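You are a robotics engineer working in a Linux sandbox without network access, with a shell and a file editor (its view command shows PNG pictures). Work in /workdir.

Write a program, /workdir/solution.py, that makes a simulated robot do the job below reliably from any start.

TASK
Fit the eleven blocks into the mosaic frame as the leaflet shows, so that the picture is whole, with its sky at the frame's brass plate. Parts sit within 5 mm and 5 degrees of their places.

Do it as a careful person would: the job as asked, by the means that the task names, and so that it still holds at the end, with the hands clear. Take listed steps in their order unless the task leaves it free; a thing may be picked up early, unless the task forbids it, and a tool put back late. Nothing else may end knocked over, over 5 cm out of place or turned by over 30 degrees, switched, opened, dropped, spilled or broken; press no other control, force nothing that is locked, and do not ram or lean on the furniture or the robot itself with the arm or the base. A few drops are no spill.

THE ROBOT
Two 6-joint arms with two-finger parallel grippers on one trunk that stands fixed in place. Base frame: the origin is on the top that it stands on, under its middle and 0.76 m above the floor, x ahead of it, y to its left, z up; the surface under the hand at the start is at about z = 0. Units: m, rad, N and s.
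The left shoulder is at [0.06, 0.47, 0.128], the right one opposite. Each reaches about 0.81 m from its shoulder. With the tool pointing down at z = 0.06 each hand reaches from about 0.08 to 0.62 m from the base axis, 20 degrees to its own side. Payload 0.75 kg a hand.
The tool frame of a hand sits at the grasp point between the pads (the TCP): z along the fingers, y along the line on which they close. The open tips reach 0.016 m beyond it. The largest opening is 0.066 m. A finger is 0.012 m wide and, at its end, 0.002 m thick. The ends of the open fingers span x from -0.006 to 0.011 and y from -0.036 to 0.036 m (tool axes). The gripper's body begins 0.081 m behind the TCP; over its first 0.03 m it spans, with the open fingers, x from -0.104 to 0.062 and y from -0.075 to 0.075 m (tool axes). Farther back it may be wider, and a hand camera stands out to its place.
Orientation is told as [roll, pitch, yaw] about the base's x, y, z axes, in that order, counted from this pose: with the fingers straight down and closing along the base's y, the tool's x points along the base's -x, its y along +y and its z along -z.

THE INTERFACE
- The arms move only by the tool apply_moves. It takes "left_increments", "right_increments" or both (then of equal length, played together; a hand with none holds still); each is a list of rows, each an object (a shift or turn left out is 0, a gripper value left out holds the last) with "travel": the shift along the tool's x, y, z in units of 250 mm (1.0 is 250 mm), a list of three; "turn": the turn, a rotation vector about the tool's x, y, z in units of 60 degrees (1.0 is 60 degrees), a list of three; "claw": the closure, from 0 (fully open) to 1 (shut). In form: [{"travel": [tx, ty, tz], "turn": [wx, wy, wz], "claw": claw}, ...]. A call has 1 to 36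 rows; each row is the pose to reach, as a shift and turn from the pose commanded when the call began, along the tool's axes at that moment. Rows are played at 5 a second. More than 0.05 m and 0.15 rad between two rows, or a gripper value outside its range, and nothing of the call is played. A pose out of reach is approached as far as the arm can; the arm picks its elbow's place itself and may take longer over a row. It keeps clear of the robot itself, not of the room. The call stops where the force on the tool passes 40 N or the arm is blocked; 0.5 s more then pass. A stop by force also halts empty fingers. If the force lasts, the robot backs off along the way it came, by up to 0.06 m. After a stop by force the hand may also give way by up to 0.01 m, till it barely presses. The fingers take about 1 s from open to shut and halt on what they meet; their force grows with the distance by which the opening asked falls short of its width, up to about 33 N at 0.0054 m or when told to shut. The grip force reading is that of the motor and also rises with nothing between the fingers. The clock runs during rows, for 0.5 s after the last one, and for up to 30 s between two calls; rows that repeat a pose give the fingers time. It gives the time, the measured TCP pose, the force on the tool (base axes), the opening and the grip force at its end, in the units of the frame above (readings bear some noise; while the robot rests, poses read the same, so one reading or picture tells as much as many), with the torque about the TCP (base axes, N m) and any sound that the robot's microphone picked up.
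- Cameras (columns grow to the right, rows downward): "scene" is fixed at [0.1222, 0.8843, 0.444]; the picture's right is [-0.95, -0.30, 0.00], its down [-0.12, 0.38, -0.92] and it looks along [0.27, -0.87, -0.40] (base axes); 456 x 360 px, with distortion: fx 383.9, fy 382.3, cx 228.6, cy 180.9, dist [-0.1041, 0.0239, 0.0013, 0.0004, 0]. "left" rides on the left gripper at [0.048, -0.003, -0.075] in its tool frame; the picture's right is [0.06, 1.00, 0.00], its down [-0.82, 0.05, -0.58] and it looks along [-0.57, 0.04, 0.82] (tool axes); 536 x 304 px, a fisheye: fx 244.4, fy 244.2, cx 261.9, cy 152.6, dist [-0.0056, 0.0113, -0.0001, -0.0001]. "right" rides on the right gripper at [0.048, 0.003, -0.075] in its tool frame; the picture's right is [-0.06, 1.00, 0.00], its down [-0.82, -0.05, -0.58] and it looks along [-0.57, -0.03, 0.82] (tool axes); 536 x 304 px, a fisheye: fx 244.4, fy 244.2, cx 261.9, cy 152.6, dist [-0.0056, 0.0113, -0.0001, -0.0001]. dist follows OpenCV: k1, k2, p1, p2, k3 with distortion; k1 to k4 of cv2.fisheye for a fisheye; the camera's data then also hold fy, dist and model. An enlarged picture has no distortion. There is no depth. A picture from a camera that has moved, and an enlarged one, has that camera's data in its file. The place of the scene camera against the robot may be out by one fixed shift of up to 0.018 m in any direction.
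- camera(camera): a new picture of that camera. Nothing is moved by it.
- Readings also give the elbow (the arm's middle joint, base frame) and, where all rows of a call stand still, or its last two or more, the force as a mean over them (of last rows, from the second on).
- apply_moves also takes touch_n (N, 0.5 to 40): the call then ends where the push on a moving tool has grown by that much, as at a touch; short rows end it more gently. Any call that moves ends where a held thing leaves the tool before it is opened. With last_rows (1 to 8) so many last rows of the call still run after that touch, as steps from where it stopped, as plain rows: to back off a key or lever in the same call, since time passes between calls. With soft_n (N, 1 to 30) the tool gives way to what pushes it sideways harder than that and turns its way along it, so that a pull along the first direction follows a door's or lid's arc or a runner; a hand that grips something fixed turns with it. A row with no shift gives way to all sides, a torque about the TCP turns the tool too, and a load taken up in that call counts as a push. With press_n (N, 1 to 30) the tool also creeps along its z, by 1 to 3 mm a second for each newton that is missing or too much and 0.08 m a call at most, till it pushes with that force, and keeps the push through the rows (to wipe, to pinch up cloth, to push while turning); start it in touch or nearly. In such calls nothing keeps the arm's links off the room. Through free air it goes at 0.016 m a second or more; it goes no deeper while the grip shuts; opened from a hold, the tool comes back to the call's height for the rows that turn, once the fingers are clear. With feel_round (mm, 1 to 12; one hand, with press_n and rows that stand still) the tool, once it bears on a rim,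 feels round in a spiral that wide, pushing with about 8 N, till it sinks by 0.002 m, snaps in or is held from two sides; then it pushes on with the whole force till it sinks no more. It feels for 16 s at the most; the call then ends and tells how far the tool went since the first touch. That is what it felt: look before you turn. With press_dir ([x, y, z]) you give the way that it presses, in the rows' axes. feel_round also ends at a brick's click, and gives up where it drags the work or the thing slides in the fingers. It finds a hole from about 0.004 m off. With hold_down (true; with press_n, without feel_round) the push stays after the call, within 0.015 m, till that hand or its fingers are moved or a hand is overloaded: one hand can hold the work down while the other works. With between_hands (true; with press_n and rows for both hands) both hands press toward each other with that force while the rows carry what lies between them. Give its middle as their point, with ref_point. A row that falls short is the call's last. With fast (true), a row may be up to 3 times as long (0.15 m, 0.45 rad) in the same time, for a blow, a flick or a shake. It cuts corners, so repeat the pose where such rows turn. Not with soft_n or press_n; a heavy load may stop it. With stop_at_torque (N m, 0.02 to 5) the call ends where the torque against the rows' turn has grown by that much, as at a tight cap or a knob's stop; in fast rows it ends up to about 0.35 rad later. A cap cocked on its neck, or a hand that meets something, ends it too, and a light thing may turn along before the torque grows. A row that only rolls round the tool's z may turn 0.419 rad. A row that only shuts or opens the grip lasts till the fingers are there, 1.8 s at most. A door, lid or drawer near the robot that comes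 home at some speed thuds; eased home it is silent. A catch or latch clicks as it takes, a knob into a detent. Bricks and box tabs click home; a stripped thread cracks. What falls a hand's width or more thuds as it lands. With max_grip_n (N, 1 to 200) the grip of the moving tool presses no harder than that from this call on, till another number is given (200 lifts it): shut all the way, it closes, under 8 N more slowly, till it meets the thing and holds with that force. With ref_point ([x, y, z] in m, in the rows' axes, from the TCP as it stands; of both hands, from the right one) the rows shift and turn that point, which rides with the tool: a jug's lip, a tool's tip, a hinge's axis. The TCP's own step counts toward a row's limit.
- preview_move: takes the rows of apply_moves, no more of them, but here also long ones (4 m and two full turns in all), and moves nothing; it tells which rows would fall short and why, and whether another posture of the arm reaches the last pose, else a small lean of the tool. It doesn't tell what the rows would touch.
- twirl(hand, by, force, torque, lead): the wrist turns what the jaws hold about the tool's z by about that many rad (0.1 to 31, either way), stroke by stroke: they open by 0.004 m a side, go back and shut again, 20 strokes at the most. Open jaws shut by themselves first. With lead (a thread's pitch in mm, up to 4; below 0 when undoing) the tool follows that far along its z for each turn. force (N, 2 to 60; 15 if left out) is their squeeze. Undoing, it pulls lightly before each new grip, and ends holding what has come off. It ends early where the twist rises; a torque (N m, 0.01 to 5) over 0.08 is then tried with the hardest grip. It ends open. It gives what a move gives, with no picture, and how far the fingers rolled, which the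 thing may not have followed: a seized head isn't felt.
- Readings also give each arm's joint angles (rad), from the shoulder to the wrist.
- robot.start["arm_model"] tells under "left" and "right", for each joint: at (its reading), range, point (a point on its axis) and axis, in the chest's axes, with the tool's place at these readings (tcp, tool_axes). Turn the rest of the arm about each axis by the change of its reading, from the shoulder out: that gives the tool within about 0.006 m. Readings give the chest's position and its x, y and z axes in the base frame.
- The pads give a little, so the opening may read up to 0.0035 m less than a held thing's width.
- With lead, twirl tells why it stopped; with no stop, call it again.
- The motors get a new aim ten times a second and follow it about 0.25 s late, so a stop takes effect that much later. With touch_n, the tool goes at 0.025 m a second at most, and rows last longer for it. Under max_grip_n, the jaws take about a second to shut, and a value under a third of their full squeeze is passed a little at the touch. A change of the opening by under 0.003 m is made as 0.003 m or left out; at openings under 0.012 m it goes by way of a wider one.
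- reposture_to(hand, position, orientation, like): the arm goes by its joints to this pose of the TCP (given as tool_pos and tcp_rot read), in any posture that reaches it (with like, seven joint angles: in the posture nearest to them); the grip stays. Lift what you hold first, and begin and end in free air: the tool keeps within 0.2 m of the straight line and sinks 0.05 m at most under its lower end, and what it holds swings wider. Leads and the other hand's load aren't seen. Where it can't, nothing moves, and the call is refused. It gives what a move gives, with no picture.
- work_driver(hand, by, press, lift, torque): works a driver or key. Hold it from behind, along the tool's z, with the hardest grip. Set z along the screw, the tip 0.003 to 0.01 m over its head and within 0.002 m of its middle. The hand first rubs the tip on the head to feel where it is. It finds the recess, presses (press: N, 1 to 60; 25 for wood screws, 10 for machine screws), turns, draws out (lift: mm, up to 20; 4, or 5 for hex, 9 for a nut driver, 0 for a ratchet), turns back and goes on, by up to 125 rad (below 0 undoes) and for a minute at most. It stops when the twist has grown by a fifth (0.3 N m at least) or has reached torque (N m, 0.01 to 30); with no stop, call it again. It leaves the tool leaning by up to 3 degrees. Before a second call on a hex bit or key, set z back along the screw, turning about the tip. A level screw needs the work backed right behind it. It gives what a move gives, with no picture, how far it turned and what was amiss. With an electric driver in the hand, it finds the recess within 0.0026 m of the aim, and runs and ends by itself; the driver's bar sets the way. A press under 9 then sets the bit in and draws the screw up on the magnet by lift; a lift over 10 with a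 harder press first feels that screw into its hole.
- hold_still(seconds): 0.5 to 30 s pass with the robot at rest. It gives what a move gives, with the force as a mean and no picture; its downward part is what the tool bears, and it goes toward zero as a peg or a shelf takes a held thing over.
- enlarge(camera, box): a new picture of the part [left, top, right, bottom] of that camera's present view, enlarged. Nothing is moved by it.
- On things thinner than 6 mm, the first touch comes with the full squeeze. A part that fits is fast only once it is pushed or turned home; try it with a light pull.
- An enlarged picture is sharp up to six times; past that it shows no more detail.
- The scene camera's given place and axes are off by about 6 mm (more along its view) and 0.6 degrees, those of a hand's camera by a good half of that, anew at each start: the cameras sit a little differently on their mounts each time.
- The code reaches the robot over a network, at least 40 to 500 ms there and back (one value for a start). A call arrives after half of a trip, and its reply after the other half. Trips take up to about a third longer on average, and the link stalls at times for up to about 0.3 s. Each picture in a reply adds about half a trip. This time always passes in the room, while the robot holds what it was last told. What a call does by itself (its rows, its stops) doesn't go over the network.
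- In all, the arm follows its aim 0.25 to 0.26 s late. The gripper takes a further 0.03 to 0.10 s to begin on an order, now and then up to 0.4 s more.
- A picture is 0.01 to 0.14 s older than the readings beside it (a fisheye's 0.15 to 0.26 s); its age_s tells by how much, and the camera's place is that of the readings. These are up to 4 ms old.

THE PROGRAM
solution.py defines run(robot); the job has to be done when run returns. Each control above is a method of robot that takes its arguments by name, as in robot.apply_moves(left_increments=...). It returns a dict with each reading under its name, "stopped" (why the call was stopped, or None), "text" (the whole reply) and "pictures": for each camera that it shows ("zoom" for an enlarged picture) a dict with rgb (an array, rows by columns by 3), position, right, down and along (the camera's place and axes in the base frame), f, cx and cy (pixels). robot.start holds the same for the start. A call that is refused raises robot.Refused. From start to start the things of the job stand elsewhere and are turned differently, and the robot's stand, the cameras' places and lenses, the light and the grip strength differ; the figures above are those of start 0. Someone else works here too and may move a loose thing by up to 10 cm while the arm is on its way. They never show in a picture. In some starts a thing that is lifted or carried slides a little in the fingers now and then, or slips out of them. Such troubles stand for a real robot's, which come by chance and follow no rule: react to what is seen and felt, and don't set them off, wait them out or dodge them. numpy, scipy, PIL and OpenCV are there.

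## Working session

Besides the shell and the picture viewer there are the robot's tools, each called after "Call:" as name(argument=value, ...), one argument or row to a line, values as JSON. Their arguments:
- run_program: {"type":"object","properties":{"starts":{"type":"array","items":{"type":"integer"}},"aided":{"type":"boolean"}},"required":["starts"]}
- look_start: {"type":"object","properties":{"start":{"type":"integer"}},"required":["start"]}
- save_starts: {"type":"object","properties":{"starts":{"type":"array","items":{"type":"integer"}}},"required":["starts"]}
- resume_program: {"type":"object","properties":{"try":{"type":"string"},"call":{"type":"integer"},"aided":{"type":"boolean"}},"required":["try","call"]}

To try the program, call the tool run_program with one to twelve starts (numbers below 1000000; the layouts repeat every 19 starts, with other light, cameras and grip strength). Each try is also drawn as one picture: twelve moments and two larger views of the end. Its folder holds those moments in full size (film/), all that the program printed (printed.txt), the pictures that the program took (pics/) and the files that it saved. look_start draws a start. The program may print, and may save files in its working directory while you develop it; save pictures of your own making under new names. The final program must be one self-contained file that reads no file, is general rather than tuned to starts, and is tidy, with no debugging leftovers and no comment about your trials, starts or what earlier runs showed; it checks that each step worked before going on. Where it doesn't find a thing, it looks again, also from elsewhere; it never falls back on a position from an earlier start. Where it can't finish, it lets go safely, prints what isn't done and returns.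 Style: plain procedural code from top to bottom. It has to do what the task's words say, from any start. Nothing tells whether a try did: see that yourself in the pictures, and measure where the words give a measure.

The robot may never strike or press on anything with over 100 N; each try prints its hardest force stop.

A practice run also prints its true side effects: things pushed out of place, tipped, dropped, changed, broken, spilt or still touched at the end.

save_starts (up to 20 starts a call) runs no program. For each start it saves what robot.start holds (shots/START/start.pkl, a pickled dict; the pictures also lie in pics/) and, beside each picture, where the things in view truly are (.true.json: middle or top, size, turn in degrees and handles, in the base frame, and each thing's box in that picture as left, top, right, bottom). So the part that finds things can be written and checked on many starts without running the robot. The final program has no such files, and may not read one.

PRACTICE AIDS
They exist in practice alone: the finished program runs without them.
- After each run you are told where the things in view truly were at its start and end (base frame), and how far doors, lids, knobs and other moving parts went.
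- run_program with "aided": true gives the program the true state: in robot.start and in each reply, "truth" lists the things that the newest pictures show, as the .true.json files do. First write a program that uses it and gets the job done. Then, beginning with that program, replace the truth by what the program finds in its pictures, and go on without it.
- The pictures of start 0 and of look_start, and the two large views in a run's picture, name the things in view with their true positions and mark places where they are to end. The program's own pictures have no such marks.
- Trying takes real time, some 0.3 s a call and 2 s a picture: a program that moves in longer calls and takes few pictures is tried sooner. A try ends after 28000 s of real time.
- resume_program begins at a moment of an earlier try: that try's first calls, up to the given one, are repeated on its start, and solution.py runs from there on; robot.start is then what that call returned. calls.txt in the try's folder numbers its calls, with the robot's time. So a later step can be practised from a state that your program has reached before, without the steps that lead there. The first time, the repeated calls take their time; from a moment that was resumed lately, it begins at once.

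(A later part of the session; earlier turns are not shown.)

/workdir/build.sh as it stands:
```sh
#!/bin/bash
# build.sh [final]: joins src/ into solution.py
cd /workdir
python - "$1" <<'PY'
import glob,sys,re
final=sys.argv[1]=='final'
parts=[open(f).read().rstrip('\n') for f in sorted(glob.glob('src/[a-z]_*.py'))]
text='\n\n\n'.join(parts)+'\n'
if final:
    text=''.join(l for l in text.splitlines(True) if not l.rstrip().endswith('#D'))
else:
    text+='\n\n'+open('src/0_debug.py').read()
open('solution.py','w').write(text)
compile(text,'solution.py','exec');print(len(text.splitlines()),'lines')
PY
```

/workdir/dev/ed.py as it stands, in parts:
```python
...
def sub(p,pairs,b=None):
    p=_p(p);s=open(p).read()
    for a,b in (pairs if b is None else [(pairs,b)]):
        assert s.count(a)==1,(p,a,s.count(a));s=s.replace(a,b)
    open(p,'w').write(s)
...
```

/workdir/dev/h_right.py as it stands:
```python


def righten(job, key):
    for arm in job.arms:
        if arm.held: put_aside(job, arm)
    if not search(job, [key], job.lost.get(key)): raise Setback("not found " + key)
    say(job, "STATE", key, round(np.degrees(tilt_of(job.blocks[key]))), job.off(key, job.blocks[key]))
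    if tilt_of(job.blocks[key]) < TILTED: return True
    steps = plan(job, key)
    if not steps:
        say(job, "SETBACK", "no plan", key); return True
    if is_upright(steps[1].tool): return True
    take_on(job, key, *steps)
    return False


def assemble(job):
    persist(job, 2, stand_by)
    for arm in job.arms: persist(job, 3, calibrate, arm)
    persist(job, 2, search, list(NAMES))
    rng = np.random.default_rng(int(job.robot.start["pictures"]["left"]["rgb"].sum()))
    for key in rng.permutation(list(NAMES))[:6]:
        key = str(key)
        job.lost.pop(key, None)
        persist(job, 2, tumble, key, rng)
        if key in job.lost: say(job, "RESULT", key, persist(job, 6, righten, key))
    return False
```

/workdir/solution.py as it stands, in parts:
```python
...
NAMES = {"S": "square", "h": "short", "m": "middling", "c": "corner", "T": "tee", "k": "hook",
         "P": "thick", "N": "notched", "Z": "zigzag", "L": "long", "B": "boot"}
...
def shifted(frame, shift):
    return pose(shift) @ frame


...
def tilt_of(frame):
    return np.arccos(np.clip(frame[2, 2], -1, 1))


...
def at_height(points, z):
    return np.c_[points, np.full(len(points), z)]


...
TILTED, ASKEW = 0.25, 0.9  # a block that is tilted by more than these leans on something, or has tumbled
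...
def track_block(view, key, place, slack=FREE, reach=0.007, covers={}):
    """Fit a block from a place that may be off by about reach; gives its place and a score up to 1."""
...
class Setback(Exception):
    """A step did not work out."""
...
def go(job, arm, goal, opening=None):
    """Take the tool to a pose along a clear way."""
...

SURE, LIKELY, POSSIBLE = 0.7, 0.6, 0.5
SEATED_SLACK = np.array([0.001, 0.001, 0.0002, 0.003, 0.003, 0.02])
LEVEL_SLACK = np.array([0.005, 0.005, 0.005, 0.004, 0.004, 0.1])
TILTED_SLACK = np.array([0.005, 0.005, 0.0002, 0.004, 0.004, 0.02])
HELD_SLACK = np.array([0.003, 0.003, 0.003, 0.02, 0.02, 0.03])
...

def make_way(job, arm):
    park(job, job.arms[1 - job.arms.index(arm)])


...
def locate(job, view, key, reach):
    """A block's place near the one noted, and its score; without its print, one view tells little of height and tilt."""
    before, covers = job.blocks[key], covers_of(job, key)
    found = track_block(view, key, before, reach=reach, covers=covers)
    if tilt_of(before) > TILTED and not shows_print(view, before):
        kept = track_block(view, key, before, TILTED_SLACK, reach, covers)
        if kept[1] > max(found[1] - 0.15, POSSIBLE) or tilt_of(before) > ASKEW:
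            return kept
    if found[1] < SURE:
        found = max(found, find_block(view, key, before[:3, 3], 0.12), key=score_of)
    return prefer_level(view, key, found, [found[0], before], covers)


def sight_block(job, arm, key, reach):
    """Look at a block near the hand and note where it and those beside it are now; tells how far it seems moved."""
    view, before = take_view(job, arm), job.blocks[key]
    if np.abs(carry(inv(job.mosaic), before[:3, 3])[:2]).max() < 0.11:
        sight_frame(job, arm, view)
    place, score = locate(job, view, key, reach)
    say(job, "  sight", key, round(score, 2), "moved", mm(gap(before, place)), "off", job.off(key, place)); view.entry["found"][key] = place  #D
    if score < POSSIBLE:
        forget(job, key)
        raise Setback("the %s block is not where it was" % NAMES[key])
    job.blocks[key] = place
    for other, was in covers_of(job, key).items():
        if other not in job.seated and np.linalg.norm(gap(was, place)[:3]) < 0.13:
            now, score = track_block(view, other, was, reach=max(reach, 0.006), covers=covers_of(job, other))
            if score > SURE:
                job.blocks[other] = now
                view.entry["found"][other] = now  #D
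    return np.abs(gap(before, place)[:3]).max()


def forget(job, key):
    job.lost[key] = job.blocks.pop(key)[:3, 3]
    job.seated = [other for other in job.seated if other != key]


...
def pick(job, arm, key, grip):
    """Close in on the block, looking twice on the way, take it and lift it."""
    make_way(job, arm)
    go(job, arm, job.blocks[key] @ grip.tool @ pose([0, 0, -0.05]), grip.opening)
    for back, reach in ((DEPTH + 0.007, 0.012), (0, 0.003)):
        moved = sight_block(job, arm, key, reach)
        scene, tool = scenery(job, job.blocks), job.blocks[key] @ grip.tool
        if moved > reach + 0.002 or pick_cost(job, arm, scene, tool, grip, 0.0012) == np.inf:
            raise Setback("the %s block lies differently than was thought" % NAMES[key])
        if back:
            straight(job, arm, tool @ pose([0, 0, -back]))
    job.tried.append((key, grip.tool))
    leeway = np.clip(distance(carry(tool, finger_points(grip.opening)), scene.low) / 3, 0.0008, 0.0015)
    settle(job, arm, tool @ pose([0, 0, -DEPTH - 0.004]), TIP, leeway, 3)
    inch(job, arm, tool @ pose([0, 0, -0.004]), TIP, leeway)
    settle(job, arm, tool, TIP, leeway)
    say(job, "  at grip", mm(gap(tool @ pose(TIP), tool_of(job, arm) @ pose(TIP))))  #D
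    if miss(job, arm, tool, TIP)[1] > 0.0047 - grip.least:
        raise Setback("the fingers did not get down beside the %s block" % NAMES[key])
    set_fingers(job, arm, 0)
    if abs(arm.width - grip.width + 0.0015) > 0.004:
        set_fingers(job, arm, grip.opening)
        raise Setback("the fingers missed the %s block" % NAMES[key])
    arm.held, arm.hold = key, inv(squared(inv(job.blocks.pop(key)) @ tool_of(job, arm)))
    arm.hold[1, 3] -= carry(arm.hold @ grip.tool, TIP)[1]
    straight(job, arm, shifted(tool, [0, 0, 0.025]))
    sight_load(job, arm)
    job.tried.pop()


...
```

```bash
cd /workdir; cat src/f_plan.py
```

```text
# ---------------------------------------------------------------- choosing a grip

DEPTH = 8.5 * MM
PLAY = 6 * MM  # how far the fingers open to let go
HOVER = 0.036


def spans(spots, x):
    """The stretches of cells that the line at x crosses, as their middles and lengths."""
    ys = np.sort(spots[np.abs(spots[:, 0] - x) < CELL / 2, 1])
    runs = np.split(ys, np.nonzero(np.diff(ys) > 1.5 * CELL)[0] + 1)
    return {(round(run.mean(), 5), len(run)) for run in runs if len(run)}


def new_grip(tip, turn, width, cost, spare=0.015, least=0.0017):
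    """A grip, with the tool's pose in the block's axes and the least room that the open fingers need."""
    return SimpleNamespace(tool=pose(tip, turn) @ pose(-TIP), width=width, cost=cost, least=least,
                           opening=min(width + spare, WIDEST))


def side_grips(key, pitches=(0, -15, 15, -28, 28, -40, 38)):
    """Ways to hold the block by two opposite sides; at a pitch over 90 degrees the hand comes from its back."""
    result = []
    for quarter in range(4):
        turn = rot([0, 0, quarter * np.pi / 2])
        spots = CELLS[key] @ turn[:2, :2]
        for x in np.arange(spots[:, 0].min() - 0.007, spots[:, 0].max() + 0.008, 0.007):
            for y, count in sorted(spans(spots, x - 0.006) & spans(spots, x + 0.006)):
                for pitch in np.radians(pitches) if count < 3 else ():
                    slant, depth = np.arcsin(np.sin(pitch)), DEPTH - 0.004 * abs(np.arcsin(np.sin(pitch)))
                    cost = [20, 8] @ np.abs([x, y] - spots.mean(0)) + (3.5 if slant < 0 else 2.5) * slant ** 2
                    result.append(new_grip(turn @ [x, y, -depth if np.cos(pitch) > 0 else depth - THICK],
                                           turn @ rot([0, pitch, 0]) @ DOWN, count * CELL - 2 * INSET, cost))
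    return result


def face_grips(key, place):
    """Ways to hold a block that leans or stands by its print and its back; in the last, one finger wedges in."""
    result, uphill = [], place[2, :3] * [1, 1, 0] / np.sin(tilt_of(place))
    spots = at_height(SPOTS[key], -THICK / 2)
    for spot in spots[spots @ uphill > (spots @ uphill).max() - 0.02]:
        lever = np.linalg.norm(np.cross(spot - np.r_[CELLS[key].mean(0), -THICK / 2], uphill))
        tip = spot + (CELL / 2 - INSET - DEPTH) * uphill
        for across in (np.eye(3)[2], -np.eye(3)[2]):
            for pitch in np.radians([0, -15, 15, -28, 28]):
                turn = np.c_[np.cross(uphill, across), across, -uphill] @ rot([0, pitch, 0])
                for roll, spare, least in [(roll, 0.015 + 0.01 * abs(roll), 0.0017) for roll in (0, -0.25, 0.25, -0.5, 0.5)
                                           ] + [(0.25, 0.008, -0.005)]:
                    result.append(new_grip(tip, turn @ rot([roll * across[2], 0, 0]), THICK,
                                           1 + 1000 * lever ** 2 + 3 * pitch ** 2 + 3 * abs(roll) + (least < 0), spare, least))
    return result


def grips(key, place):
    """Ways to hold the block as it lies."""
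    if tilt_of(place) > np.pi - TILTED:
        return side_grips(key, (135, 225))
    return ((side_grips(key) if tilt_of(place) < ASKEW else [])
            + (face_grips(key, place) if tilt_of(place) > TILTED else []))


def is_upright(tool):
    """Whether a tool with this pose in the block's axes holds it by its sides, from above its print."""
    return abs(tool[2, 1]) < 0.5 and tool[2, 2] < 0


def squared(tool):
    """The tool's pose in the block's axes once the pads have turned the block flat against them."""
    return nudged(tool @ pose(TIP), np.r_[0, 0, 0, np.cross(tool[:3, 1], tool[:3, 1].round())]) @ pose(-TIP)


def release(key, place, tool):
    """Where a tool with this pose in the block's axes lets go of it to leave it at a level place.

    Held by its faces, the block is stood aslant on an edge, so that it falls on its
    back. Held from its back, it is stood on a side, to be taken by its faces next.
    """
    if is_upright(tool):
        return place @ tool
    tool = squared(tool)
    way = np.r_[max(standing_sides(key), key=lambda side: side @ tool[:2, 2]), 0]
    edge = max(at_height(outline(key), -THICK), key=lambda corner: corner @ way)
    angle, back = (0.79, 0) if abs(tool[2, 1]) > 0.5 else (np.pi / 2, 0.025)
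    return place @ pose(edge - back * way, tipped(way, angle)) @ pose(-edge) @ tool


def strain(job, arm, scene, tools, extra, least):
    """A cost for passing through these poses that grows near joint limits and obstacles; infinite if impossible."""
    postures = [posture(job, arm, tool) for tool in tools]
    if any(joints is None for joints in postures) or np.ptp(postures, axis=0).max() > 1:
        return np.inf
    cost = 0
    for joints in postures:
        body, fingers = room_for(job, arm, scene, joints, extra)
        if body < 0 or fingers < least:
            return np.inf
        margin = margins(joints)
        cost = max(cost, 60 * max(0.012 - body, 0) + 150 * max(3 * least - fingers, 0)
                   + 3 * max(0.35 - margin[2], 0) + 8 * max(0.1 - margin.min(), 0))
    return cost


def pick_cost(job, arm, scene, tool, grip, slack=0):
    tools = [tool @ pose([0, 0, -back]) for back in (0, 0.02, 0.05)] + [shifted(tool, [0, 0, 0.025])]
    return strain(job, arm, scene, tools, finger_points(grip.opening), grip.least - slack)


def seat_cost(job, arm, scene, key, grip):
    """Fingers that must stop on a neighbour's top and let the block fall the last bit cost extra."""
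    tool = job.mosaic @ home(key) @ grip.tool
    for rise in (0, 0.003, DEPTH + 0.003):
        tools = [shifted(tool, [0, 0, z]) for z in (rise, HOVER)]
        cost = strain(job, arm, scene, tools, finger_points(grip.width + PLAY + 0.003), 0.0003)
        if cost < np.inf:
            break
    return cost + 100 * rise


def can_seat(job, arm):
    """Whether the hand can bring its block home as it holds it now."""
    tool = job.mosaic @ home(arm.held) @ inv(arm.hold)
    postures = [posture(job, arm, shifted(tool, [0, 0, z])) for z in (0.005, HOVER)]
    return all(joints is not None and room_for(job, arm, scenery(job, job.blocks), joints, TIP[None])[0] > -0.004
               for joints in postures)


def stages(job, key, scene, ends):
    """Free, level places on the board and on the table, those nearest to the given ones first."""
    places, corners = [], block_points(key)
    corners = corners[corners[:, 2] == 0]
    for x, y, yaw in np.mgrid[-0.24:0.07:0.03, -0.36:0.37:0.06, 0:6.28:np.pi / 6].reshape(3, -1).T:
        place = pose([x, y, THICK + BOARD_Z * (x > -0.12)], [0, 0, yaw])
        top = carry(place, corners)
        if (x < -0.12 or top[:, 0].min() > -0.12) and distance(top, np.vstack([scene.low, scene.tall])) > 0.0195:
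            places.append(place)
    return sorted(places, key=lambda place: sum(np.linalg.norm(gap(end, place) * [1, 1, 1, 0, 0, 0.04]) for end in ends))


def can_carry(job, arm, scene, key, grip, goal):
    """Whether clear ways lead to the block and from there to over the tool's goal."""
    tool = job.blocks[key] @ grip.tool
    return bool(route(job, arm, scenery(job, job.blocks), tool_of(job, arm), tool @ pose([0, 0, -0.05]),
                      finger_points(WIDEST))
                and route(job, arm, scene, shifted(tool, [0, 0, 0.025]), shifted(goal, [0, 0, HOVER]),
                          load_of(key, inv(squared(grip.tool)), grip.width)))


def best_of_each_kind(options):
    """Of the possible options, the cheapest for each arm and each attitude of the hand, cheapest first."""
    kinds = {}
    for cost, arm, grip in sorted(options, key=lambda option: option[0]):
        if cost < np.inf:
            kinds.setdefault((arm.name, *grip.tool[:3, :3].round(2).ravel()), (cost, arm, grip))
    return list(kinds.values())


def cheapest(job, scene, key, place, options):
    """The option that costs least when the block is to be let go or gripped at this place as well."""
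    best = (np.inf, None, None)
    for cost, arm, grip in options:
        if cost < best[0]:
            cost += pick_cost(job, arm, scene, release(key, place, grip.tool), grip)
            best = min(best, (cost, arm, grip), key=lambda option: option[0])
    return best


def plan(job, key):
    """The arm, the grip and, if the block must be put down and taken anew on its way, the place for that."""
    place, everything, rest = job.blocks[key], scenery(job, job.blocks), scenery(job, covers_of(job, key))
    takes, seats, plans = [], [], []
    for grip in grips(key, place):
        for arm in job.arms:
            failures = sum(other == key and np.abs(tool - grip.tool).max() < 0.1 for other, tool in job.tried)
            taking = grip.cost + pick_cost(job, arm, everything, place @ grip.tool, grip) + 0.6 * failures
            takes.append((taking, arm, grip))
            if taking < np.inf and is_upright(grip.tool):
                plans.append((taking + seat_cost(job, arm, rest, key, grip), arm, grip, None))
    seats = [(grip.cost + seat_cost(job, arm, rest, key, grip), arm, grip)
             for grip in side_grips(key) for arm in job.arms]
    takes, seats = best_of_each_kind(takes), best_of_each_kind(seats)
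    plans = [option for option in plans if option[0] < np.inf]
    if takes and seats and all(option[0] > takes[0][0] + seats[0][0] + 1.5 for option in plans):
        staged = []
        for stage in stages(job, key, rest, [place, job.mosaic @ home(key)]):
            there = scenery(job, dict(job.blocks, **{key: stage}))
            onward = cheapest(job, there, key, stage, seats)[0]
            cost, arm, grip = cheapest(job, rest, key, stage, takes if onward < np.inf else [])
            staged += [(cost + onward + 1.5, arm, grip, stage)] if arm else []
            if len(staged) > 30:
                break
        plans += staged
    for cost, arm, grip, stage in sorted(plans, key=lambda option: round(option[0], 1))[:25]:
        goal = release(key, job.mosaic @ home(key) if stage is None else stage, grip.tool)
        if can_carry(job, arm, rest, key, grip, goal):
            say(job, "plan", key, arm.name, "cost", round(cost, 2), "at", mm(carry(grip.tool, TIP)), "width", round(grip.width, 3), "yaw", round(np.degrees(yaw_of(grip.tool @ pose(turn=DOWN)))), "pitch", round(np.degrees(np.arcsin(grip.tool[2, 0]))), "stage", None if stage is None else mm(gap(np.eye(4), stage)))  #D
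            return arm, grip, stage
    return None


# ---------------------------------------------------------------- choosing a stroke

def trace(job, key, move):
    """The postures along a stroke's path, as far as the hand has room, and the shift that they make.

    The pads hold the better the steeper and the harder they bear, so the hand straightens up and presses as it goes.
    """
    arm, scene, postures, made, lean = move.arm, scenery(job, covers_of(job, key)), [], np.zeros(3), move.lean
    corners = [np.zeros(3), *move.path]
    shifts = [shift for a, b in zip(corners, corners[1:]) for shift in np.linspace(a, b, int(np.linalg.norm(b - a) / 0.002) + 2)]
    for count, shift in enumerate(shifts):
        press = min(0.006 + 0.0015 * count, 0.013)
        for less, needed in ((0.03 * np.sign(lean) * (abs(lean) > 0.3 and count > 0), 0.004), (0, -0.004)):
            tool = shifted(move.tool @ pose(move.contact, [0, lean - less - move.lean, 0]) @ pose(-move.contact), shift)
            touching, pressing = posture(job, arm, tool), posture(job, arm, shifted(tool, [0, 0, -press]))
            if (touching is not None and pressing is not None
                    and (room_for(job, arm, scene, touching, finger_points(0)) > np.array([needed, -0.004])).all()):
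                postures, made, lean = postures + [pressing], shift, lean - less
                break
        else:
            break
    return (postures, made) if np.linalg.norm(made) >= min(move.least, np.linalg.norm(corners[-1])) else (None, None)


def stroke(job, key, spots, path, least=0.02):
    """How the closed fingertips can lie on one of these spots of the block's top and draw it along a path, or None.

    The hand must have room to go at least the given length of it. Only the pads
    hold by friction, so it leans only about the line on which the fingers close.
    """
    place, scene, fingers, options = job.blocks[key], scenery(job, covers_of(job, key)), finger_points(0), []
    beginning = path[0] * min(1, 0.02 / np.linalg.norm(path[0]))
    for lean, toward in [(sign * lean, toward) for lean in (0, 12, 20, 28, 34, 40, 45, 50, 55) for sign in (1, -1)
                         for toward in range(0, 360, 10) if lean or sign > 0]:
        turn = Rotation.from_euler("yz", [lean, toward], degrees=True).as_matrix() @ DOWN
        contact = TIP - [0.005 * np.sign(np.round(turn[:, 0] @ place[:3, 2], 1)), 0, 0]
        top_in_view = turn @ [0.32, 0, -0.95] @ place[:3, 2] > 0.45
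        for rank, spot in enumerate(spots if top_in_view else ()):
            tool = pose(carry(place, [*spot, 0]), turn) @ pose(-contact)
            tools = [tool, tool @ pose([0, 0, -0.05]), shifted(tool, [0, 0, 0.01]), shifted(tool, beginning)]
            for arm in job.arms:
                cost = abs(lean) / 40 + 0.1 * rank
                if all(cost < option.cost + 0.3 for option in options):
                    cost += strain(job, arm, scene, tools, fingers, -0.0012)
                    if cost < np.inf and posture(job, arm, shifted(tool, [0, 0, -0.013])) is not None:
                        options.append(SimpleNamespace(cost=cost, arm=arm, tool=tool, spot=np.r_[spot, 0], path=path,
                                                       least=least, contact=contact, lean=np.radians(lean)))
    for move in sorted(options, key=lambda option: option.cost)[:20]:
        if trace(job, key, move)[0] and route(job, move.arm, scenery(job, job.blocks), tool_of(job, move.arm),
                                              move.tool @ pose([0, 0, -0.05]), finger_points(WIDEST)):
            say(job, "stroke", key, move.arm.name, "cost", round(move.cost, 2), "spot", mm(move.spot), "shift", mm(path), "axis", move.tool[:3, 2].round(2), "x", move.tool[:3, 0].round(2))  #D
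            return move
    return None


def can_grip(job, key, place, others, most):
    """Whether the block can be gripped by its sides at this place, among these others, at a cost under most."""
    scene = scenery(job, dict(others, **{key: place}))
    return any(pick_cost(job, arm, scene, place @ grip.tool, grip) < most
               for grip in sorted(side_grips(key), key=lambda grip: grip.cost) for arm in job.arms)


def draw_along(job, key, way, shift):
    """A stroke that shifts the block, or None.

    A tilted block is first pressed flat, from near its upper edge, and then has to go well away from where it fell.
    """
    place, spots, ahead = job.blocks[key], SPOTS[key][:5], way @ job.blocks[key][:3, :2]
    if tilt_of(place) < TILTED:
        return stroke(job, key, [*spots - 0.004 * ahead, *spots], [shift])
    uphill = place[2, :2] / np.sin(tilt_of(place))
    spots = spots[(spots - spots[0]) @ ahead < 0.012] + 0.006 * uphill
    flatten = np.r_[0.012 * place[:2, :2] @ uphill, shift[2] - 0.006 * np.sin(tilt_of(place))]
    return stroke(job, key, spots, [flatten, flatten + shift * [1, 1, 0]], 0.05)


def way_out(job, key):
    """A stroke along the shortest free way that takes the block to where it can be gripped, or None."""
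    place = job.blocks[key]
    if tilt_of(place) > ASKEW:
        return None
    rim = carry(levelled(place), at_height(walk(outline(key), 0.005)[0], -0.012))
    angles = np.arctan2(-place[1, 3] / 4, -0.04 - place[0, 3]) + 0.4 * np.array([0, 1, -1, 2, -2, 3, -3, 4, -4, 6, -6, 8])
    ways = at_height(np.c_[np.cos(angles), np.sin(angles)], 0)
    tilted = tilt_of(place) > TILTED
    if tilted:  # drawn straight up its slope, it would roll over
        ways = ways[np.abs(ways @ place[:3, 2]) < 0.8 * np.sin(tilt_of(place))]
    for others in (covers_of(job, key), {other: job.blocks[other] for other in job.seated}):
        scene = scenery(job, others)
        solids = np.vstack([scene.low, scene.tall])
        least = min(distance(rim, solids), 0.002) - 0.001
        for length in (0.06,) if tilted else (0.035, 0.055, 0.08, 0.11):
            for way in ways:
                if all(distance(rim + part * way, solids) > least for part in np.linspace(0, length, 11)):
                    goal = resting(job, key, levelled(shifted(place, length * way), place[2, 3] + 0.006))
                    useful = tilted or can_grip(job, key, goal, others, 0.6)
                    move = useful and draw_along(job, key, way, gap(place, goal)[:3])
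                    if move:
                        return move
    return None


def resting(job, key, place):
    """The place lowered till the block meets something."""
    points, solids = block_points(key), scenery(job, covers_of(job, key)).low
    drop = next((z for z in np.arange(0, 0.3, MM) if distance(carry(place, points) - [0, 0, z], solids) < -0.0015), 0)
    return shifted(place, [0, 0, -max(drop - 0.002, 0)])
```

```bash
cd /workdir; cat src/d_arm.py
```

```text
# ---------------------------------------------------------------- the arms

DOWN = np.diag([-1.0, 1.0, -1.0])
TIP = np.array([3.7, 0, 16.4]) * MM
WIDEST = 0.066
EMPTY = 0.012  # fingers that are closer than this hold no block
# The joints are waist, shoulder, elbow, forearm, wrist and roll; all at 0, the arm points straight up.
AXES = (2, 1, 1, 2, 1, 2)
LOWEST = np.array([-1.31, -1.0, 0.42, -1.9, 0.3, -2.99])
HIGHEST = np.array([1.31, 1.35, 2.7, 1.9, 2.15, 2.99])
SCATTER = np.array([0.0015, 0.0025, 0.005, 0.0015, 0.0022, 0.0015])  # of a joint's small steps
JOINT_SETS = np.array(list(np.ndindex(2, 2, 2, 2, 2, 2)))


class Setback(Exception):
    """A step did not work out."""


def read_tool(reply, name):
    return pose(reply[name + "_tool_pos"], Rotation.from_euler("xyz", reply[name + "_tcp_rot"]).as_matrix() @ DOWN)


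def read_camera(picture):
    axes = np.array([picture["right"], picture["down"], picture["along"]]).T
    return pose(picture["position"], Rotation.from_matrix(axes).as_matrix())


def new_arm(start, name, side):
    model, tool = start["arm_model"][name], read_tool(start, name)
    shoulder, elbow, wrist = np.array(model["point"])[[1, 3, 5]]
    upper, fore, hand = np.linalg.norm([elbow - shoulder, wrist - elbow, model["tcp"] - wrist], axis=1)
    mount = inv(tool) @ read_camera(start["pictures"][name])
    arm = SimpleNamespace(name=name, side=side, shoulder=shoulder + start["chest position"], upper=upper, fore=fore,
                          hand=hand, told_mount=mount, mount=mount, offsets=np.zeros(6), fix=np.zeros(6),
                          width=start[name + "_width"], way=np.zeros(6), stuck=np.zeros(6), held=None, hold=None,
                          astray=False)
    arm.joints = arm.command = inverse(arm, tool)
    return arm


def links(arm, joints):
    """The frames of the six joints and of the tool in the base's axes."""
    frames, frame = [], pose(arm.shoulder)
    for angle, axis, length in zip(joints, AXES, (0, arm.upper, 0, arm.fore, 0, arm.hand)):
        frames.append(frame @ pose(turn=angle * np.eye(3)[axis]))
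        frame = frames[-1] @ pose([0, 0, length])
    return frames + [frame]


def jacobian_of(arm, joints):
    *frames, tool = links(arm, joints)
    axes = np.array([frame[:3, axis] for frame, axis in zip(frames, AXES)])
    return np.c_[np.cross(axes, [tool[:3, 3] - frame[:3, 3] for frame in frames]), axes].T


def inverse(arm, tool):
    """The joint angles for a tool pose in the base's axes; out of reach, the elbow is straight."""
    x, y, z = tool[:3, 3] - arm.hand * tool[:3, 2] - arm.shoulder
    bend = (x * x + y * y + z * z - arm.upper ** 2 - arm.fore ** 2) / (2 * arm.upper * arm.fore)
    waist, elbow = np.arctan2(y, x), np.arccos(np.clip(bend, -1, 1))
    shoulder = np.arctan2(np.hypot(x, y), z) - np.arctan2(arm.fore * np.sin(elbow), arm.upper + arm.fore * np.cos(elbow))
    rest = rot([0, -shoulder - elbow, 0]) @ rot([0, 0, -waist]) @ tool[:3, :3]
    return np.array([waist, shoulder, elbow, np.arctan2(rest[1, 2], rest[0, 2]),
                     np.arccos(np.clip(rest[2, 2], -1, 1)), np.arctan2(rest[2, 1], -rest[2, 0])])


def wrapped(angle):
    return (angle + np.pi) % (2 * np.pi) - np.pi


def tool_of(job, arm, joints=None):
    """Where the tool truly is in the room at these joint readings, or now."""
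    joints = arm.joints if joints is None else joints
    return nudged(inv(job.room) @ links(arm, joints + arm.offsets)[-1], arm.fix)


def posture(job, arm, tool):
    """The joint readings at which the tool truly has this pose in the room, or None if they are out of bounds."""
    joints = wrapped(inverse(arm, job.room @ nudged(tool, -arm.fix)) - arm.offsets)
    within = (joints > np.minimum(LOWEST, arm.joints - 0.015)) & (joints < np.maximum(HIGHEST, arm.joints + 0.015))
    return joints if within.all() else None


def margins(joints):
    return np.minimum(joints - LOWEST, HIGHEST - joints)


def parked(arm):
    """The posture in which the hand waits, high up on its own side."""
    return inverse(arm, pose([0.29, 0.39 * arm.side, 0.22], DOWN))


def learn(job, arm, tool, doubt=np.zeros((6, 6))):
    """Take a tool pose that was seen in the room into the Kalman filter of the room's place and the joints' offsets."""
    seen, joints = job.room @ tool, arm.joints + arm.offsets
    slope = np.zeros((6, 18))
    slope[:, :6] = -np.eye(6)
    slope[:3, 3:6] = -np.cross(np.eye(3), seen[:3, 3] - job.room[:3, 3]).T
    first = 6 + 6 * job.arms.index(arm)
    slope[:, first:first + 6] = jacobian_of(arm, joints)
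    job.doubt[:6, :6] += np.diag([0.0001, 0.0001, 0, 0, 0, 0.0003]) ** 2  # the board may slide
    noise = doubt + np.diag([0.0012] * 3 + [0.006] * 3) ** 2
    gain = job.doubt @ slope.T @ np.linalg.inv(slope @ job.doubt @ slope.T + noise)
    steps = (gain @ gap(links(arm, joints)[-1], seen)).reshape(3, 6)
    job.doubt = job.doubt - gain @ slope @ job.doubt
    job.room = nudged(job.room, steps[0])
    for each, step in zip(job.arms, steps[1:]):
        each.offsets, each.fix = each.offsets + step, np.zeros(6)
    arm.fix = gap(tool_of(job, arm), tool)


def lag(arm, joints, way):
    """How far weight and friction leave each joint from its command when it last turned the given way."""
    radius = arm.upper * np.sin(joints[1]) + arm.fore * np.sin(joints[1] + joints[2])
    return (np.array([0, 0.037 * radius, 0.008, 0, 0, 0])
            - way * np.array([0.0027, 0.028 * radius, 0.007, 0.0027, 0.003, 0.0025]))


def note(job, reply):
    for arm in job.arms:
        arm.joints, arm.width = inverse(arm, read_tool(reply, arm.name)), reply[arm.name + "_width"]
    job.reply = reply  #D


def play(job, arm, commands, opening=None):
    """Send joint commands as rows, adding rows where they lie too far apart."""
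    dense = [arm.command]
    for command in commands:
        step = np.abs(gap(links(arm, dense[-1])[-1], links(arm, command)[-1]))
        count = int(max(np.linalg.norm(step[:3]) / 0.047, np.linalg.norm(step[3:]) / 0.143)) + 1
        dense += list(np.linspace(dense[-1], command, count + 1)[1:])
    claw = {} if opening is None else {"claw": float(np.clip(1 - opening / WIDEST, 0, 1))}
    for first in range(1, len(dense), 20):
        back = inv(links(arm, arm.command)[-1])
        rows = [back @ links(arm, command)[-1] for command in dense[first:first + 20]]
        rows = [dict(claw, travel=(row[:3, 3] / 0.25).tolist(), turn=(rotvec(row) * 3 / np.pi).tolist()) for row in rows]
        reply = job.robot.apply_moves(**{arm.name + "_increments": rows})
        note(job, reply)
        arm.command = dense[first:first + 20][-1]
        job.log.append(dict(tag="move", t=reply["t"], hand=arm.name, command=arm.command, joints=arm.joints, way=arm.way, tool=tool_of(job, arm), force=reply[arm.name + "_wrist_force"], width=arm.width, stopped=reply["stopped"], text=reply["text"] if reply["stopped"] or "sound" in reply["text"] or "hear" in reply["text"] else "")); job.calls += 1  #D
        if reply["stopped"] or "out of reach" in reply["text"]:
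            arm.way, arm.astray = np.zeros(6), True
            arm.command = arm.joints - (0 if reply["stopped"] else lag(arm, arm.joints, arm.way))
            raise Setback("the %s arm was stopped: %s" % (arm.name, reply["stopped"] or "out of reach"))


def follow(job, arm, postures, opening=None, rest=2):
    """Go through joint readings, commanding each beyond the joints' friction."""
    commands, last, arm.stuck = [], arm.joints, np.zeros(6)
    for joints in postures:
        arm.way = np.where(np.abs(joints - last) > 0.0005, np.sign(joints - last), arm.way)
        commands.append(joints - lag(arm, joints, arm.way))
        last = joints
    play(job, arm, commands + commands[-1:] * rest, opening)


def inch(job, arm, tool, point, leeway):
    """One small step toward a pose, exact to about leeway for a point on the tool; tells whether one was of use.

    Every joint that turns adds its scatter, so only those turn that do more good
    than that. The others are commanded to the middle of their friction, where they stick.
    """
    leeway = np.array([leeway, leeway, 0.0013, 0.018, 0.018, leeway / 0.05])
    before, now = arm.joints, job.room @ tool_of(job, arm)
    error = gap(now @ pose(point), job.room @ tool @ pose(point)) / leeway
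    slope = jacobian_of(arm, before + arm.offsets)
    slope[:3] += np.cross(slope[3:].T, now[:3, :3] @ point).T
    slopes = slope / leeway[:, None] * JOINT_SETS[:, None]
    steps = np.linalg.pinv(slopes) @ error * JOINT_SETS
    left = ((error - (slopes @ steps[..., None])[..., 0]) ** 2).sum(1)
    step = steps[np.argmin(left + ((slopes ** 2).sum(1) * (SCATTER ** 2 / 2 + (0.06 * steps) ** 2)).sum(1))]
    say(job, "      inch", mm(error * leeway), "step", mm(step), mm(arm.stuck * (arm.stuck * step > 0)))  #D
    if step.any():
        arm.way = np.where(step, np.sign(step), np.sign(arm.way) * [0, 0.5, 0, 0, 0, 0])
        more = arm.stuck * (arm.stuck * step > 0)
        play(job, arm, [before + step + more - lag(arm, before, arm.way)] * 2)
        arm.stuck = np.clip(more + 0.002 * np.sign(step), -0.005, 0.005) * (step * (arm.joints - before) < step ** 2 / 4)
    return step.any()


def raised(arm, tool, height):
    """The pose from which the shoulder alone lowers the tool by this height onto the given one."""
    step = jacobian_of(arm, arm.joints)[:, 1]
    return nudged(tool, step * height / step[2])


def miss(job, arm, tool, point):
    """How far a point on the tool is from its place at this pose: sideways, counting yaw too, and upward."""
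    height = carry(tool_of(job, arm), point)[2] - carry(tool, point)[2]
    off = gap(raised(arm, tool, height) @ pose(point), tool_of(job, arm) @ pose(point))
    return np.linalg.norm(off[[0, 1, 5]] * [1, 1, 0.04]), height


def settle(job, arm, tool, point, leeway, steps=4):
    for _ in range(steps):
        sideways, height = miss(job, arm, tool, point)
        if (sideways < leeway and abs(height) < 0.0015) or not inch(job, arm, tool, point, leeway / 1.4):
            break


def sink(job, arm, tool, point, leeway, depth):
    """Go down through a pose to this depth below it in gentle steps, lining up first; tells whether it got there."""
    stalls = 0
    for _ in range(12):
        height = miss(job, arm, tool, point)[1]
        if height < 0.0012 - depth or stalls == 2:
            break
        if height > -0.0015 and not stalls:
            settle(job, arm, raised(arm, tool, height), point, leeway, 3)
            height = miss(job, arm, tool, point)[1]
        inch(job, arm, raised(arm, tool, min(max(height - 0.0045, -depth), height - 0.003)), point, 0.0008)
        stalls = stalls + 1 if miss(job, arm, tool, point)[1] > height - 0.0012 else 0
    return miss(job, arm, tool, point)[1] < 0.002 - depth


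def set_fingers(job, arm, opening):
    play(job, arm, [arm.command] * 2, opening)


def reposture(job, arm, joints):
    """Go to a posture by the robot's own way, which also sets the command exactly."""
    tool = links(arm, joints)[-1]
    angles = Rotation.from_matrix(tool[:3, :3] @ DOWN).as_euler("xyz")
    note(job, job.robot.reposture_to(hand=arm.name, position=tool[:3, 3].tolist(), orientation=angles.tolist()))
    arm.command, arm.astray = joints, False
    job.calls += 1  #D


# ---------------------------------------------------------------- keeping clear

# Boxes as x, y and z ranges in millimetres: the workplace in the room's axes, the robot in the base's.
FURNITURE = ((146, 450, -450, -70, 0, 260),  # drying box
             (102, 150, -345, -327, 65, 190),  # its handle
             (125, 150, -425, -385, 60, 100),  # its knob
             (90, 250, -612, -450, 0, 60),  # its cord
             (40, 250, -612, -565, 0, 200),  # its plug
             (-900, 900, -900, -612, 0, 900),  # wall
             (132, 300, -30, 390, 0, 50), (150, 300, -30, 390, 0, 130), (179, 300, -30, 390, 0, 290),  # leaflet
             (38, 102, 418, 482, 0, 60),  # cup
             (25, 260, 482, 620, 0, 60))  # bowl
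GROUND = ((-900, 900, -900, 900, -100, 0), (-120, 120, -400, 400, -100, 9))
ROBOT = ((-100, 60, -60, 60, 0, 800), (-40, 145, 385, 555, 0, 30), (-40, 145, -555, -385, 0, 30),
         (-10, 125, 405, 535, 0, 160), (-10, 125, -535, -405, 0, 160))
# In the mosaic's axes: floor, rims and the plate's knob.
FRAME = ((-125, 125, -111, 111, 0, 21), (-112.5, -98.5, -98.5, 98.5, 0, 31), (98.5, 112.5, -98.5, 98.5, 0, 31),
         (-112.5, 112.5, -98.5, -84.5, 0, 31), (-112.5, 112.5, 84.5, 98.5, 0, 31), (-5, 5, 87, 97, 0, 36))
# In the tool's axes: rail, bracket, camera and motor.
BODY = ((-26, 26, -76, 76, -105, -72), (-113, -25, -23, 23, -145, -100), (26, 63, -13, 13, -95, -65),
        (-35, 40, -42, 42, -215, -105))


def boxes(ranges, frame=np.eye(4)):
    """Solids, one to a row: the pose that leads into the box's own axes, and its half sizes."""
    ranges = np.reshape(ranges, (-1, 3, 2)) * MM
    return np.array([np.r_[inv(frame @ pose(r.mean(1)))[:3].ravel(), (r[:, 1] - r[:, 0]) / 2] for r in ranges])


def block_boxes(key, place):
    half = (CELL / 2 - INSET) / MM
    return boxes([(x - half, x + half, y - half, y + half, -THICK / MM, 0) for x, y in CELLS[key] / MM], place)


def shell(ranges, step):
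    """Points on a box's surface."""
    ranges = np.reshape(ranges, (3, 2))
    axes = [np.linspace(low, high, int((high - low) / step) + 2) for low, high in ranges]
    points = np.stack(np.meshgrid(*axes), -1).reshape(-1, 3)
    return points[(points[..., None] == ranges).any((1, 2))] * MM


def finger_points(opening):
    depths = (-70, -50, -30, -15, -4, 3, 8, 12, 16.4)
    profile = [np.interp(depths, (-50, -30, 16.4), sizes) for sizes in
               ((-24, -18, -1.3), (27, 19, 8.7), (4, 3, 0), (28, 22, 2))]
    points = np.array([(x, y, z) for z, x0, x1, y0, y1 in zip(depths, *profile)
                       for x in (x0, (x0 + x1) / 2, x1) for y in (y0, y1)]) * MM + [0, opening / 2, 0]
    return np.vstack([points, points * [1, -1, 1]])


def block_points(key):
    points = np.vstack([outline(key), walk(outline(key), 0.009)[0], CELLS[key]])
    return np.vstack([at_height(points, 0), at_height(points, -THICK)])


BODY_POINTS = np.vstack([shell(ranges, 18) for ranges in BODY])


def distances(points, solids):
    """Each point's distance from the nearest solid; below 0 inside it."""
    frames = solids[:, :12].reshape(-1, 3, 4)
    beyond = np.abs(frames[:, :, :3] @ points.T + frames[:, :, 3:]) - solids[:, 12:, None]
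    return (np.linalg.norm(np.maximum(beyond, 0), axis=1) + np.minimum(beyond.max(1), 0)).min(0)


def distance(points, solids):
    return distances(points, solids).min(initial=1)


def scenery(job, blocks):
    """The solids to keep well away from, and the low ones that the fingers work among."""
    return SimpleNamespace(
        tall=np.vstack([boxes(FURNITURE), boxes(ROBOT, inv(job.room))]),
        low=np.vstack([boxes(GROUND), boxes(FRAME, job.mosaic)] + [block_boxes(*item) for item in blocks.items()]))


def room_for(job, arm, scene, joints, extra):
    """How much room is to spare at a posture: for the arm and hand, and for the extra points on the tool."""
    frames = [inv(job.room) @ frame for frame in links(arm, joints + arm.offsets)]
    limbs = np.vstack([carry(frames[1], [[-0.05, 0, 0.22], [-0.06, 0, 0.29]]),
                       carry(frames[2], at_height(np.zeros((7, 2)), np.linspace(0, arm.fore, 7)))])
    tool = tool_of(job, arm, joints)
    body, extra = carry(tool, BODY_POINTS), carry(tool, extra)
    return (min(distance(limbs, scene.tall) - 0.05, distance(body, scene.tall) - 0.008,
                distance(body[body[:, 2] < 0.1], scene.low) - 0.008),
            min(distance(extra, scene.tall) - 0.002, distance(extra[extra[:, 2] < 0.1], scene.low)))


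def line(job, arm, tools, step=0.035):
    """Postures along straight lines through tool poses, swinging about the vertical the way the roll joint can."""
    ends = [posture(job, arm, tool) for tool in tools]
    if any(end is None for end in ends):
        return None
    postures = ends[:1]
    for start, end, change in zip(tools, tools[1:], np.diff(ends, axis=0)):
        swing = change[0] - change[5] + wrapped(yaw_of(end @ inv(start)) - change[0] + change[5])
        rest = gap(nudged(start, np.array([0, 0, 0, 0, 0, swing])), end)
        count = int(max(np.linalg.norm(rest[:3]) / step, (abs(swing) + np.linalg.norm(rest[3:])) / 0.125)) + 1
        for part in np.arange(1, count + 1) / count:
            turn = rot([0, 0, (part - 1) * swing]) @ rot(part * rest[3:]) @ rot([0, 0, swing]) @ start[:3, :3]
            postures.append(posture(job, arm, pose(start[:3, 3] + part * rest[:3], turn)))
            if postures[-1] is None or np.abs(postures[-1] - postures[-2]).max() > 0.5:
                return None
    return postures[1:]


def route(job, arm, scene, start, goal, extra):
    """Postures along the shortest of some simple ways that is clear, or None."""
    def via(tool, height, drawn_in, upright):
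        x, y, z = carry(tool, [0, 0, -max(height - tool[2, 3], 0) / max(-tool[2, 2], 0.5)])
        turn = rot([0, 0, yaw_of(tool @ pose(turn=DOWN))]) @ DOWN if upright else tool[:3, :3]
        return pose([-0.06, np.clip(y, -0.27, 0.3), z] if drawn_in else [x, y, z], turn)

    def rooms(joints):
        return *room_for(job, arm, scene, joints, extra), distance(carry(tool_of(job, arm, joints), extra), scene.low)

    def clear(postures):
        return postures and all((rooms(joints) >= needed).all() for joints in postures)

    ends = [posture(job, arm, tool) for tool in (start, goal)]
    if ends[0] is None or ends[1] is None:
        return None
    needed = np.minimum(np.minimum(*map(rooms, ends)) - 0.002, 0.012)
    ways = [[start, goal]]
    for height in (0.09, 0.115, 0.16):
        for first, second, upright in np.ndindex(2, 2, 2):
            leaving = [via(start, height, *how) for how in ((0, 0), (first, 0), (first, upright))]
            arriving = [via(goal, height, *how) for how in ((second, upright), (second, 0), (0, 0))]
            ways.append([start, *leaving, *arriving, goal])
    for way in ways:
        way = [way[0]] + [tool for last, tool in zip(way, way[1:]) if np.abs(tool - last).max() > 1e-6]
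        postures = line(job, arm, way if len(way) > 1 else way * 2)
        if clear(postures):
            return postures
    postures = [joints for a, b in ((ends[0], parked(arm)), (parked(arm), ends[1]))
                for joints in np.linspace(a, b, int(np.abs(b - a).max() / 0.06) + 2)[1:]]
    return postures if clear(postures) else None


def load_of(key, hold, opening):
    """Points on the fingers and on the block between them, in the tool's axes."""
    fingers = finger_points(opening)
    return fingers if key is None else np.vstack([fingers, carry(hold, block_points(key))])


def go(job, arm, goal, opening=None):
    """Take the tool to a pose along a clear way."""
    load = load_of(arm.held, arm.hold, max(arm.width, opening or 0))
    postures = route(job, arm, scenery(job, job.blocks), tool_of(job, arm), goal, load)
    if postures is None:
        raise Setback("no clear way for the %s arm" % arm.name)
    follow(job, arm, postures, opening, 3)


def straight(job, arm, goal, step=0.012, opening=None, rest=2):
    postures = line(job, arm, [tool_of(job, arm), goal], step)
    if postures is None:
        raise Setback("out of the %s arm's reach" % arm.name)
    follow(job, arm, postures, opening, rest)


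def back_off(job, arm):
    """Lift the hand clear of what it works among, and put its command right after a stop."""
    tool, scene = tool_of(job, arm), scenery(job, {})
    if tool[2, 3] < 0.08:
        goals = [shifted(tool, shift) for shift in ([0, 0, 0.03], -0.03 * tool[:3, 2], [-0.02, 0, 0.025])]
        postures = [posture(job, arm, goal) for goal in goals]
        rooms = [-1 if joints is None else min(room_for(job, arm, scene, joints, TIP[None])[0], 0) for joints in postures]
        if max(rooms) > -1:
            follow(job, arm, np.linspace(arm.joints, postures[np.argmax(rooms)], 4)[1:])
        else:
            follow(job, arm, [arm.joints - [0, 0.06, 0, 0, 0, 0]])
    if arm.astray:
        reposture(job, arm, arm.command)
```

```bash
cd /workdir/dev; cat ed.py; python - <<'E'
from ed import *
sub('e_look',"SURE, LIKELY, POSSIBLE = 0.7, 0.6, 0.5","SURE, LIKELY, POSSIBLE, FAINT = 0.7, 0.6, 0.5, 0.4")
sub('e_look',"TILTED_SLACK = np.array([0.005, 0.005, 0.0002,","TILTED_SLACK = np.array([0.005, 0.005, 0.0007,")
sub('e_look',"""        kept = track_block(view, key, before, TILTED_SLACK, reach, covers)
""","""        starts = at_height(np.mgrid[-1:2, -1:2].reshape(2, -1).T * reach / 2, 0)
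        kept = max((track_block(view, key, shifted(before, start), TILTED_SLACK, 0.003, covers) for start in starts),
                   key=score_of)
""")
sub('e_look',"""    if score < POSSIBLE:
        forget(job, key)
        raise Setback("the %s block is not where it was" % NAMES[key])""","""    if score < (POSSIBLE if tilt_of(before) < ASKEW else FAINT):
        forget(job, key)
        raise Setback("the %s block is not where it was" % NAMES[key])""")
sub('g_task',"""    job.tried.append((key, grip.tool))
    leeway""","    leeway")
sub('g_task',"""    make_way(job, arm)
    go(job, arm, job.blocks[key] @ grip.tool""","""    job.tried.append((key, grip.tool))
    make_way(job, arm)
    go(job, arm, job.blocks[key] @ grip.tool""")
E
cd ..; ./build.sh; cat dev/h_drop.py dev/h_right.py >> solution.py
```

```text
def _p(p): return '/workdir/src/'+p+('' if p.endswith('.py') else '.py')
def sub(p,pairs,b=None):
    p=_p(p);s=open(p).read()
    for a,b in (pairs if b is None else [(pairs,b)]):
        assert s.count(a)==1,(p,a,s.count(a));s=s.replace(a,b)
    open(p,'w').write(s)
def between(p,a,b,new):
    p=_p(p);s=open(p).read();i=s.index(a);j=s.index(b,i) if b else len(s);open(p,'w').write(s[:i]+new+s[j:])
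2160 lines
```

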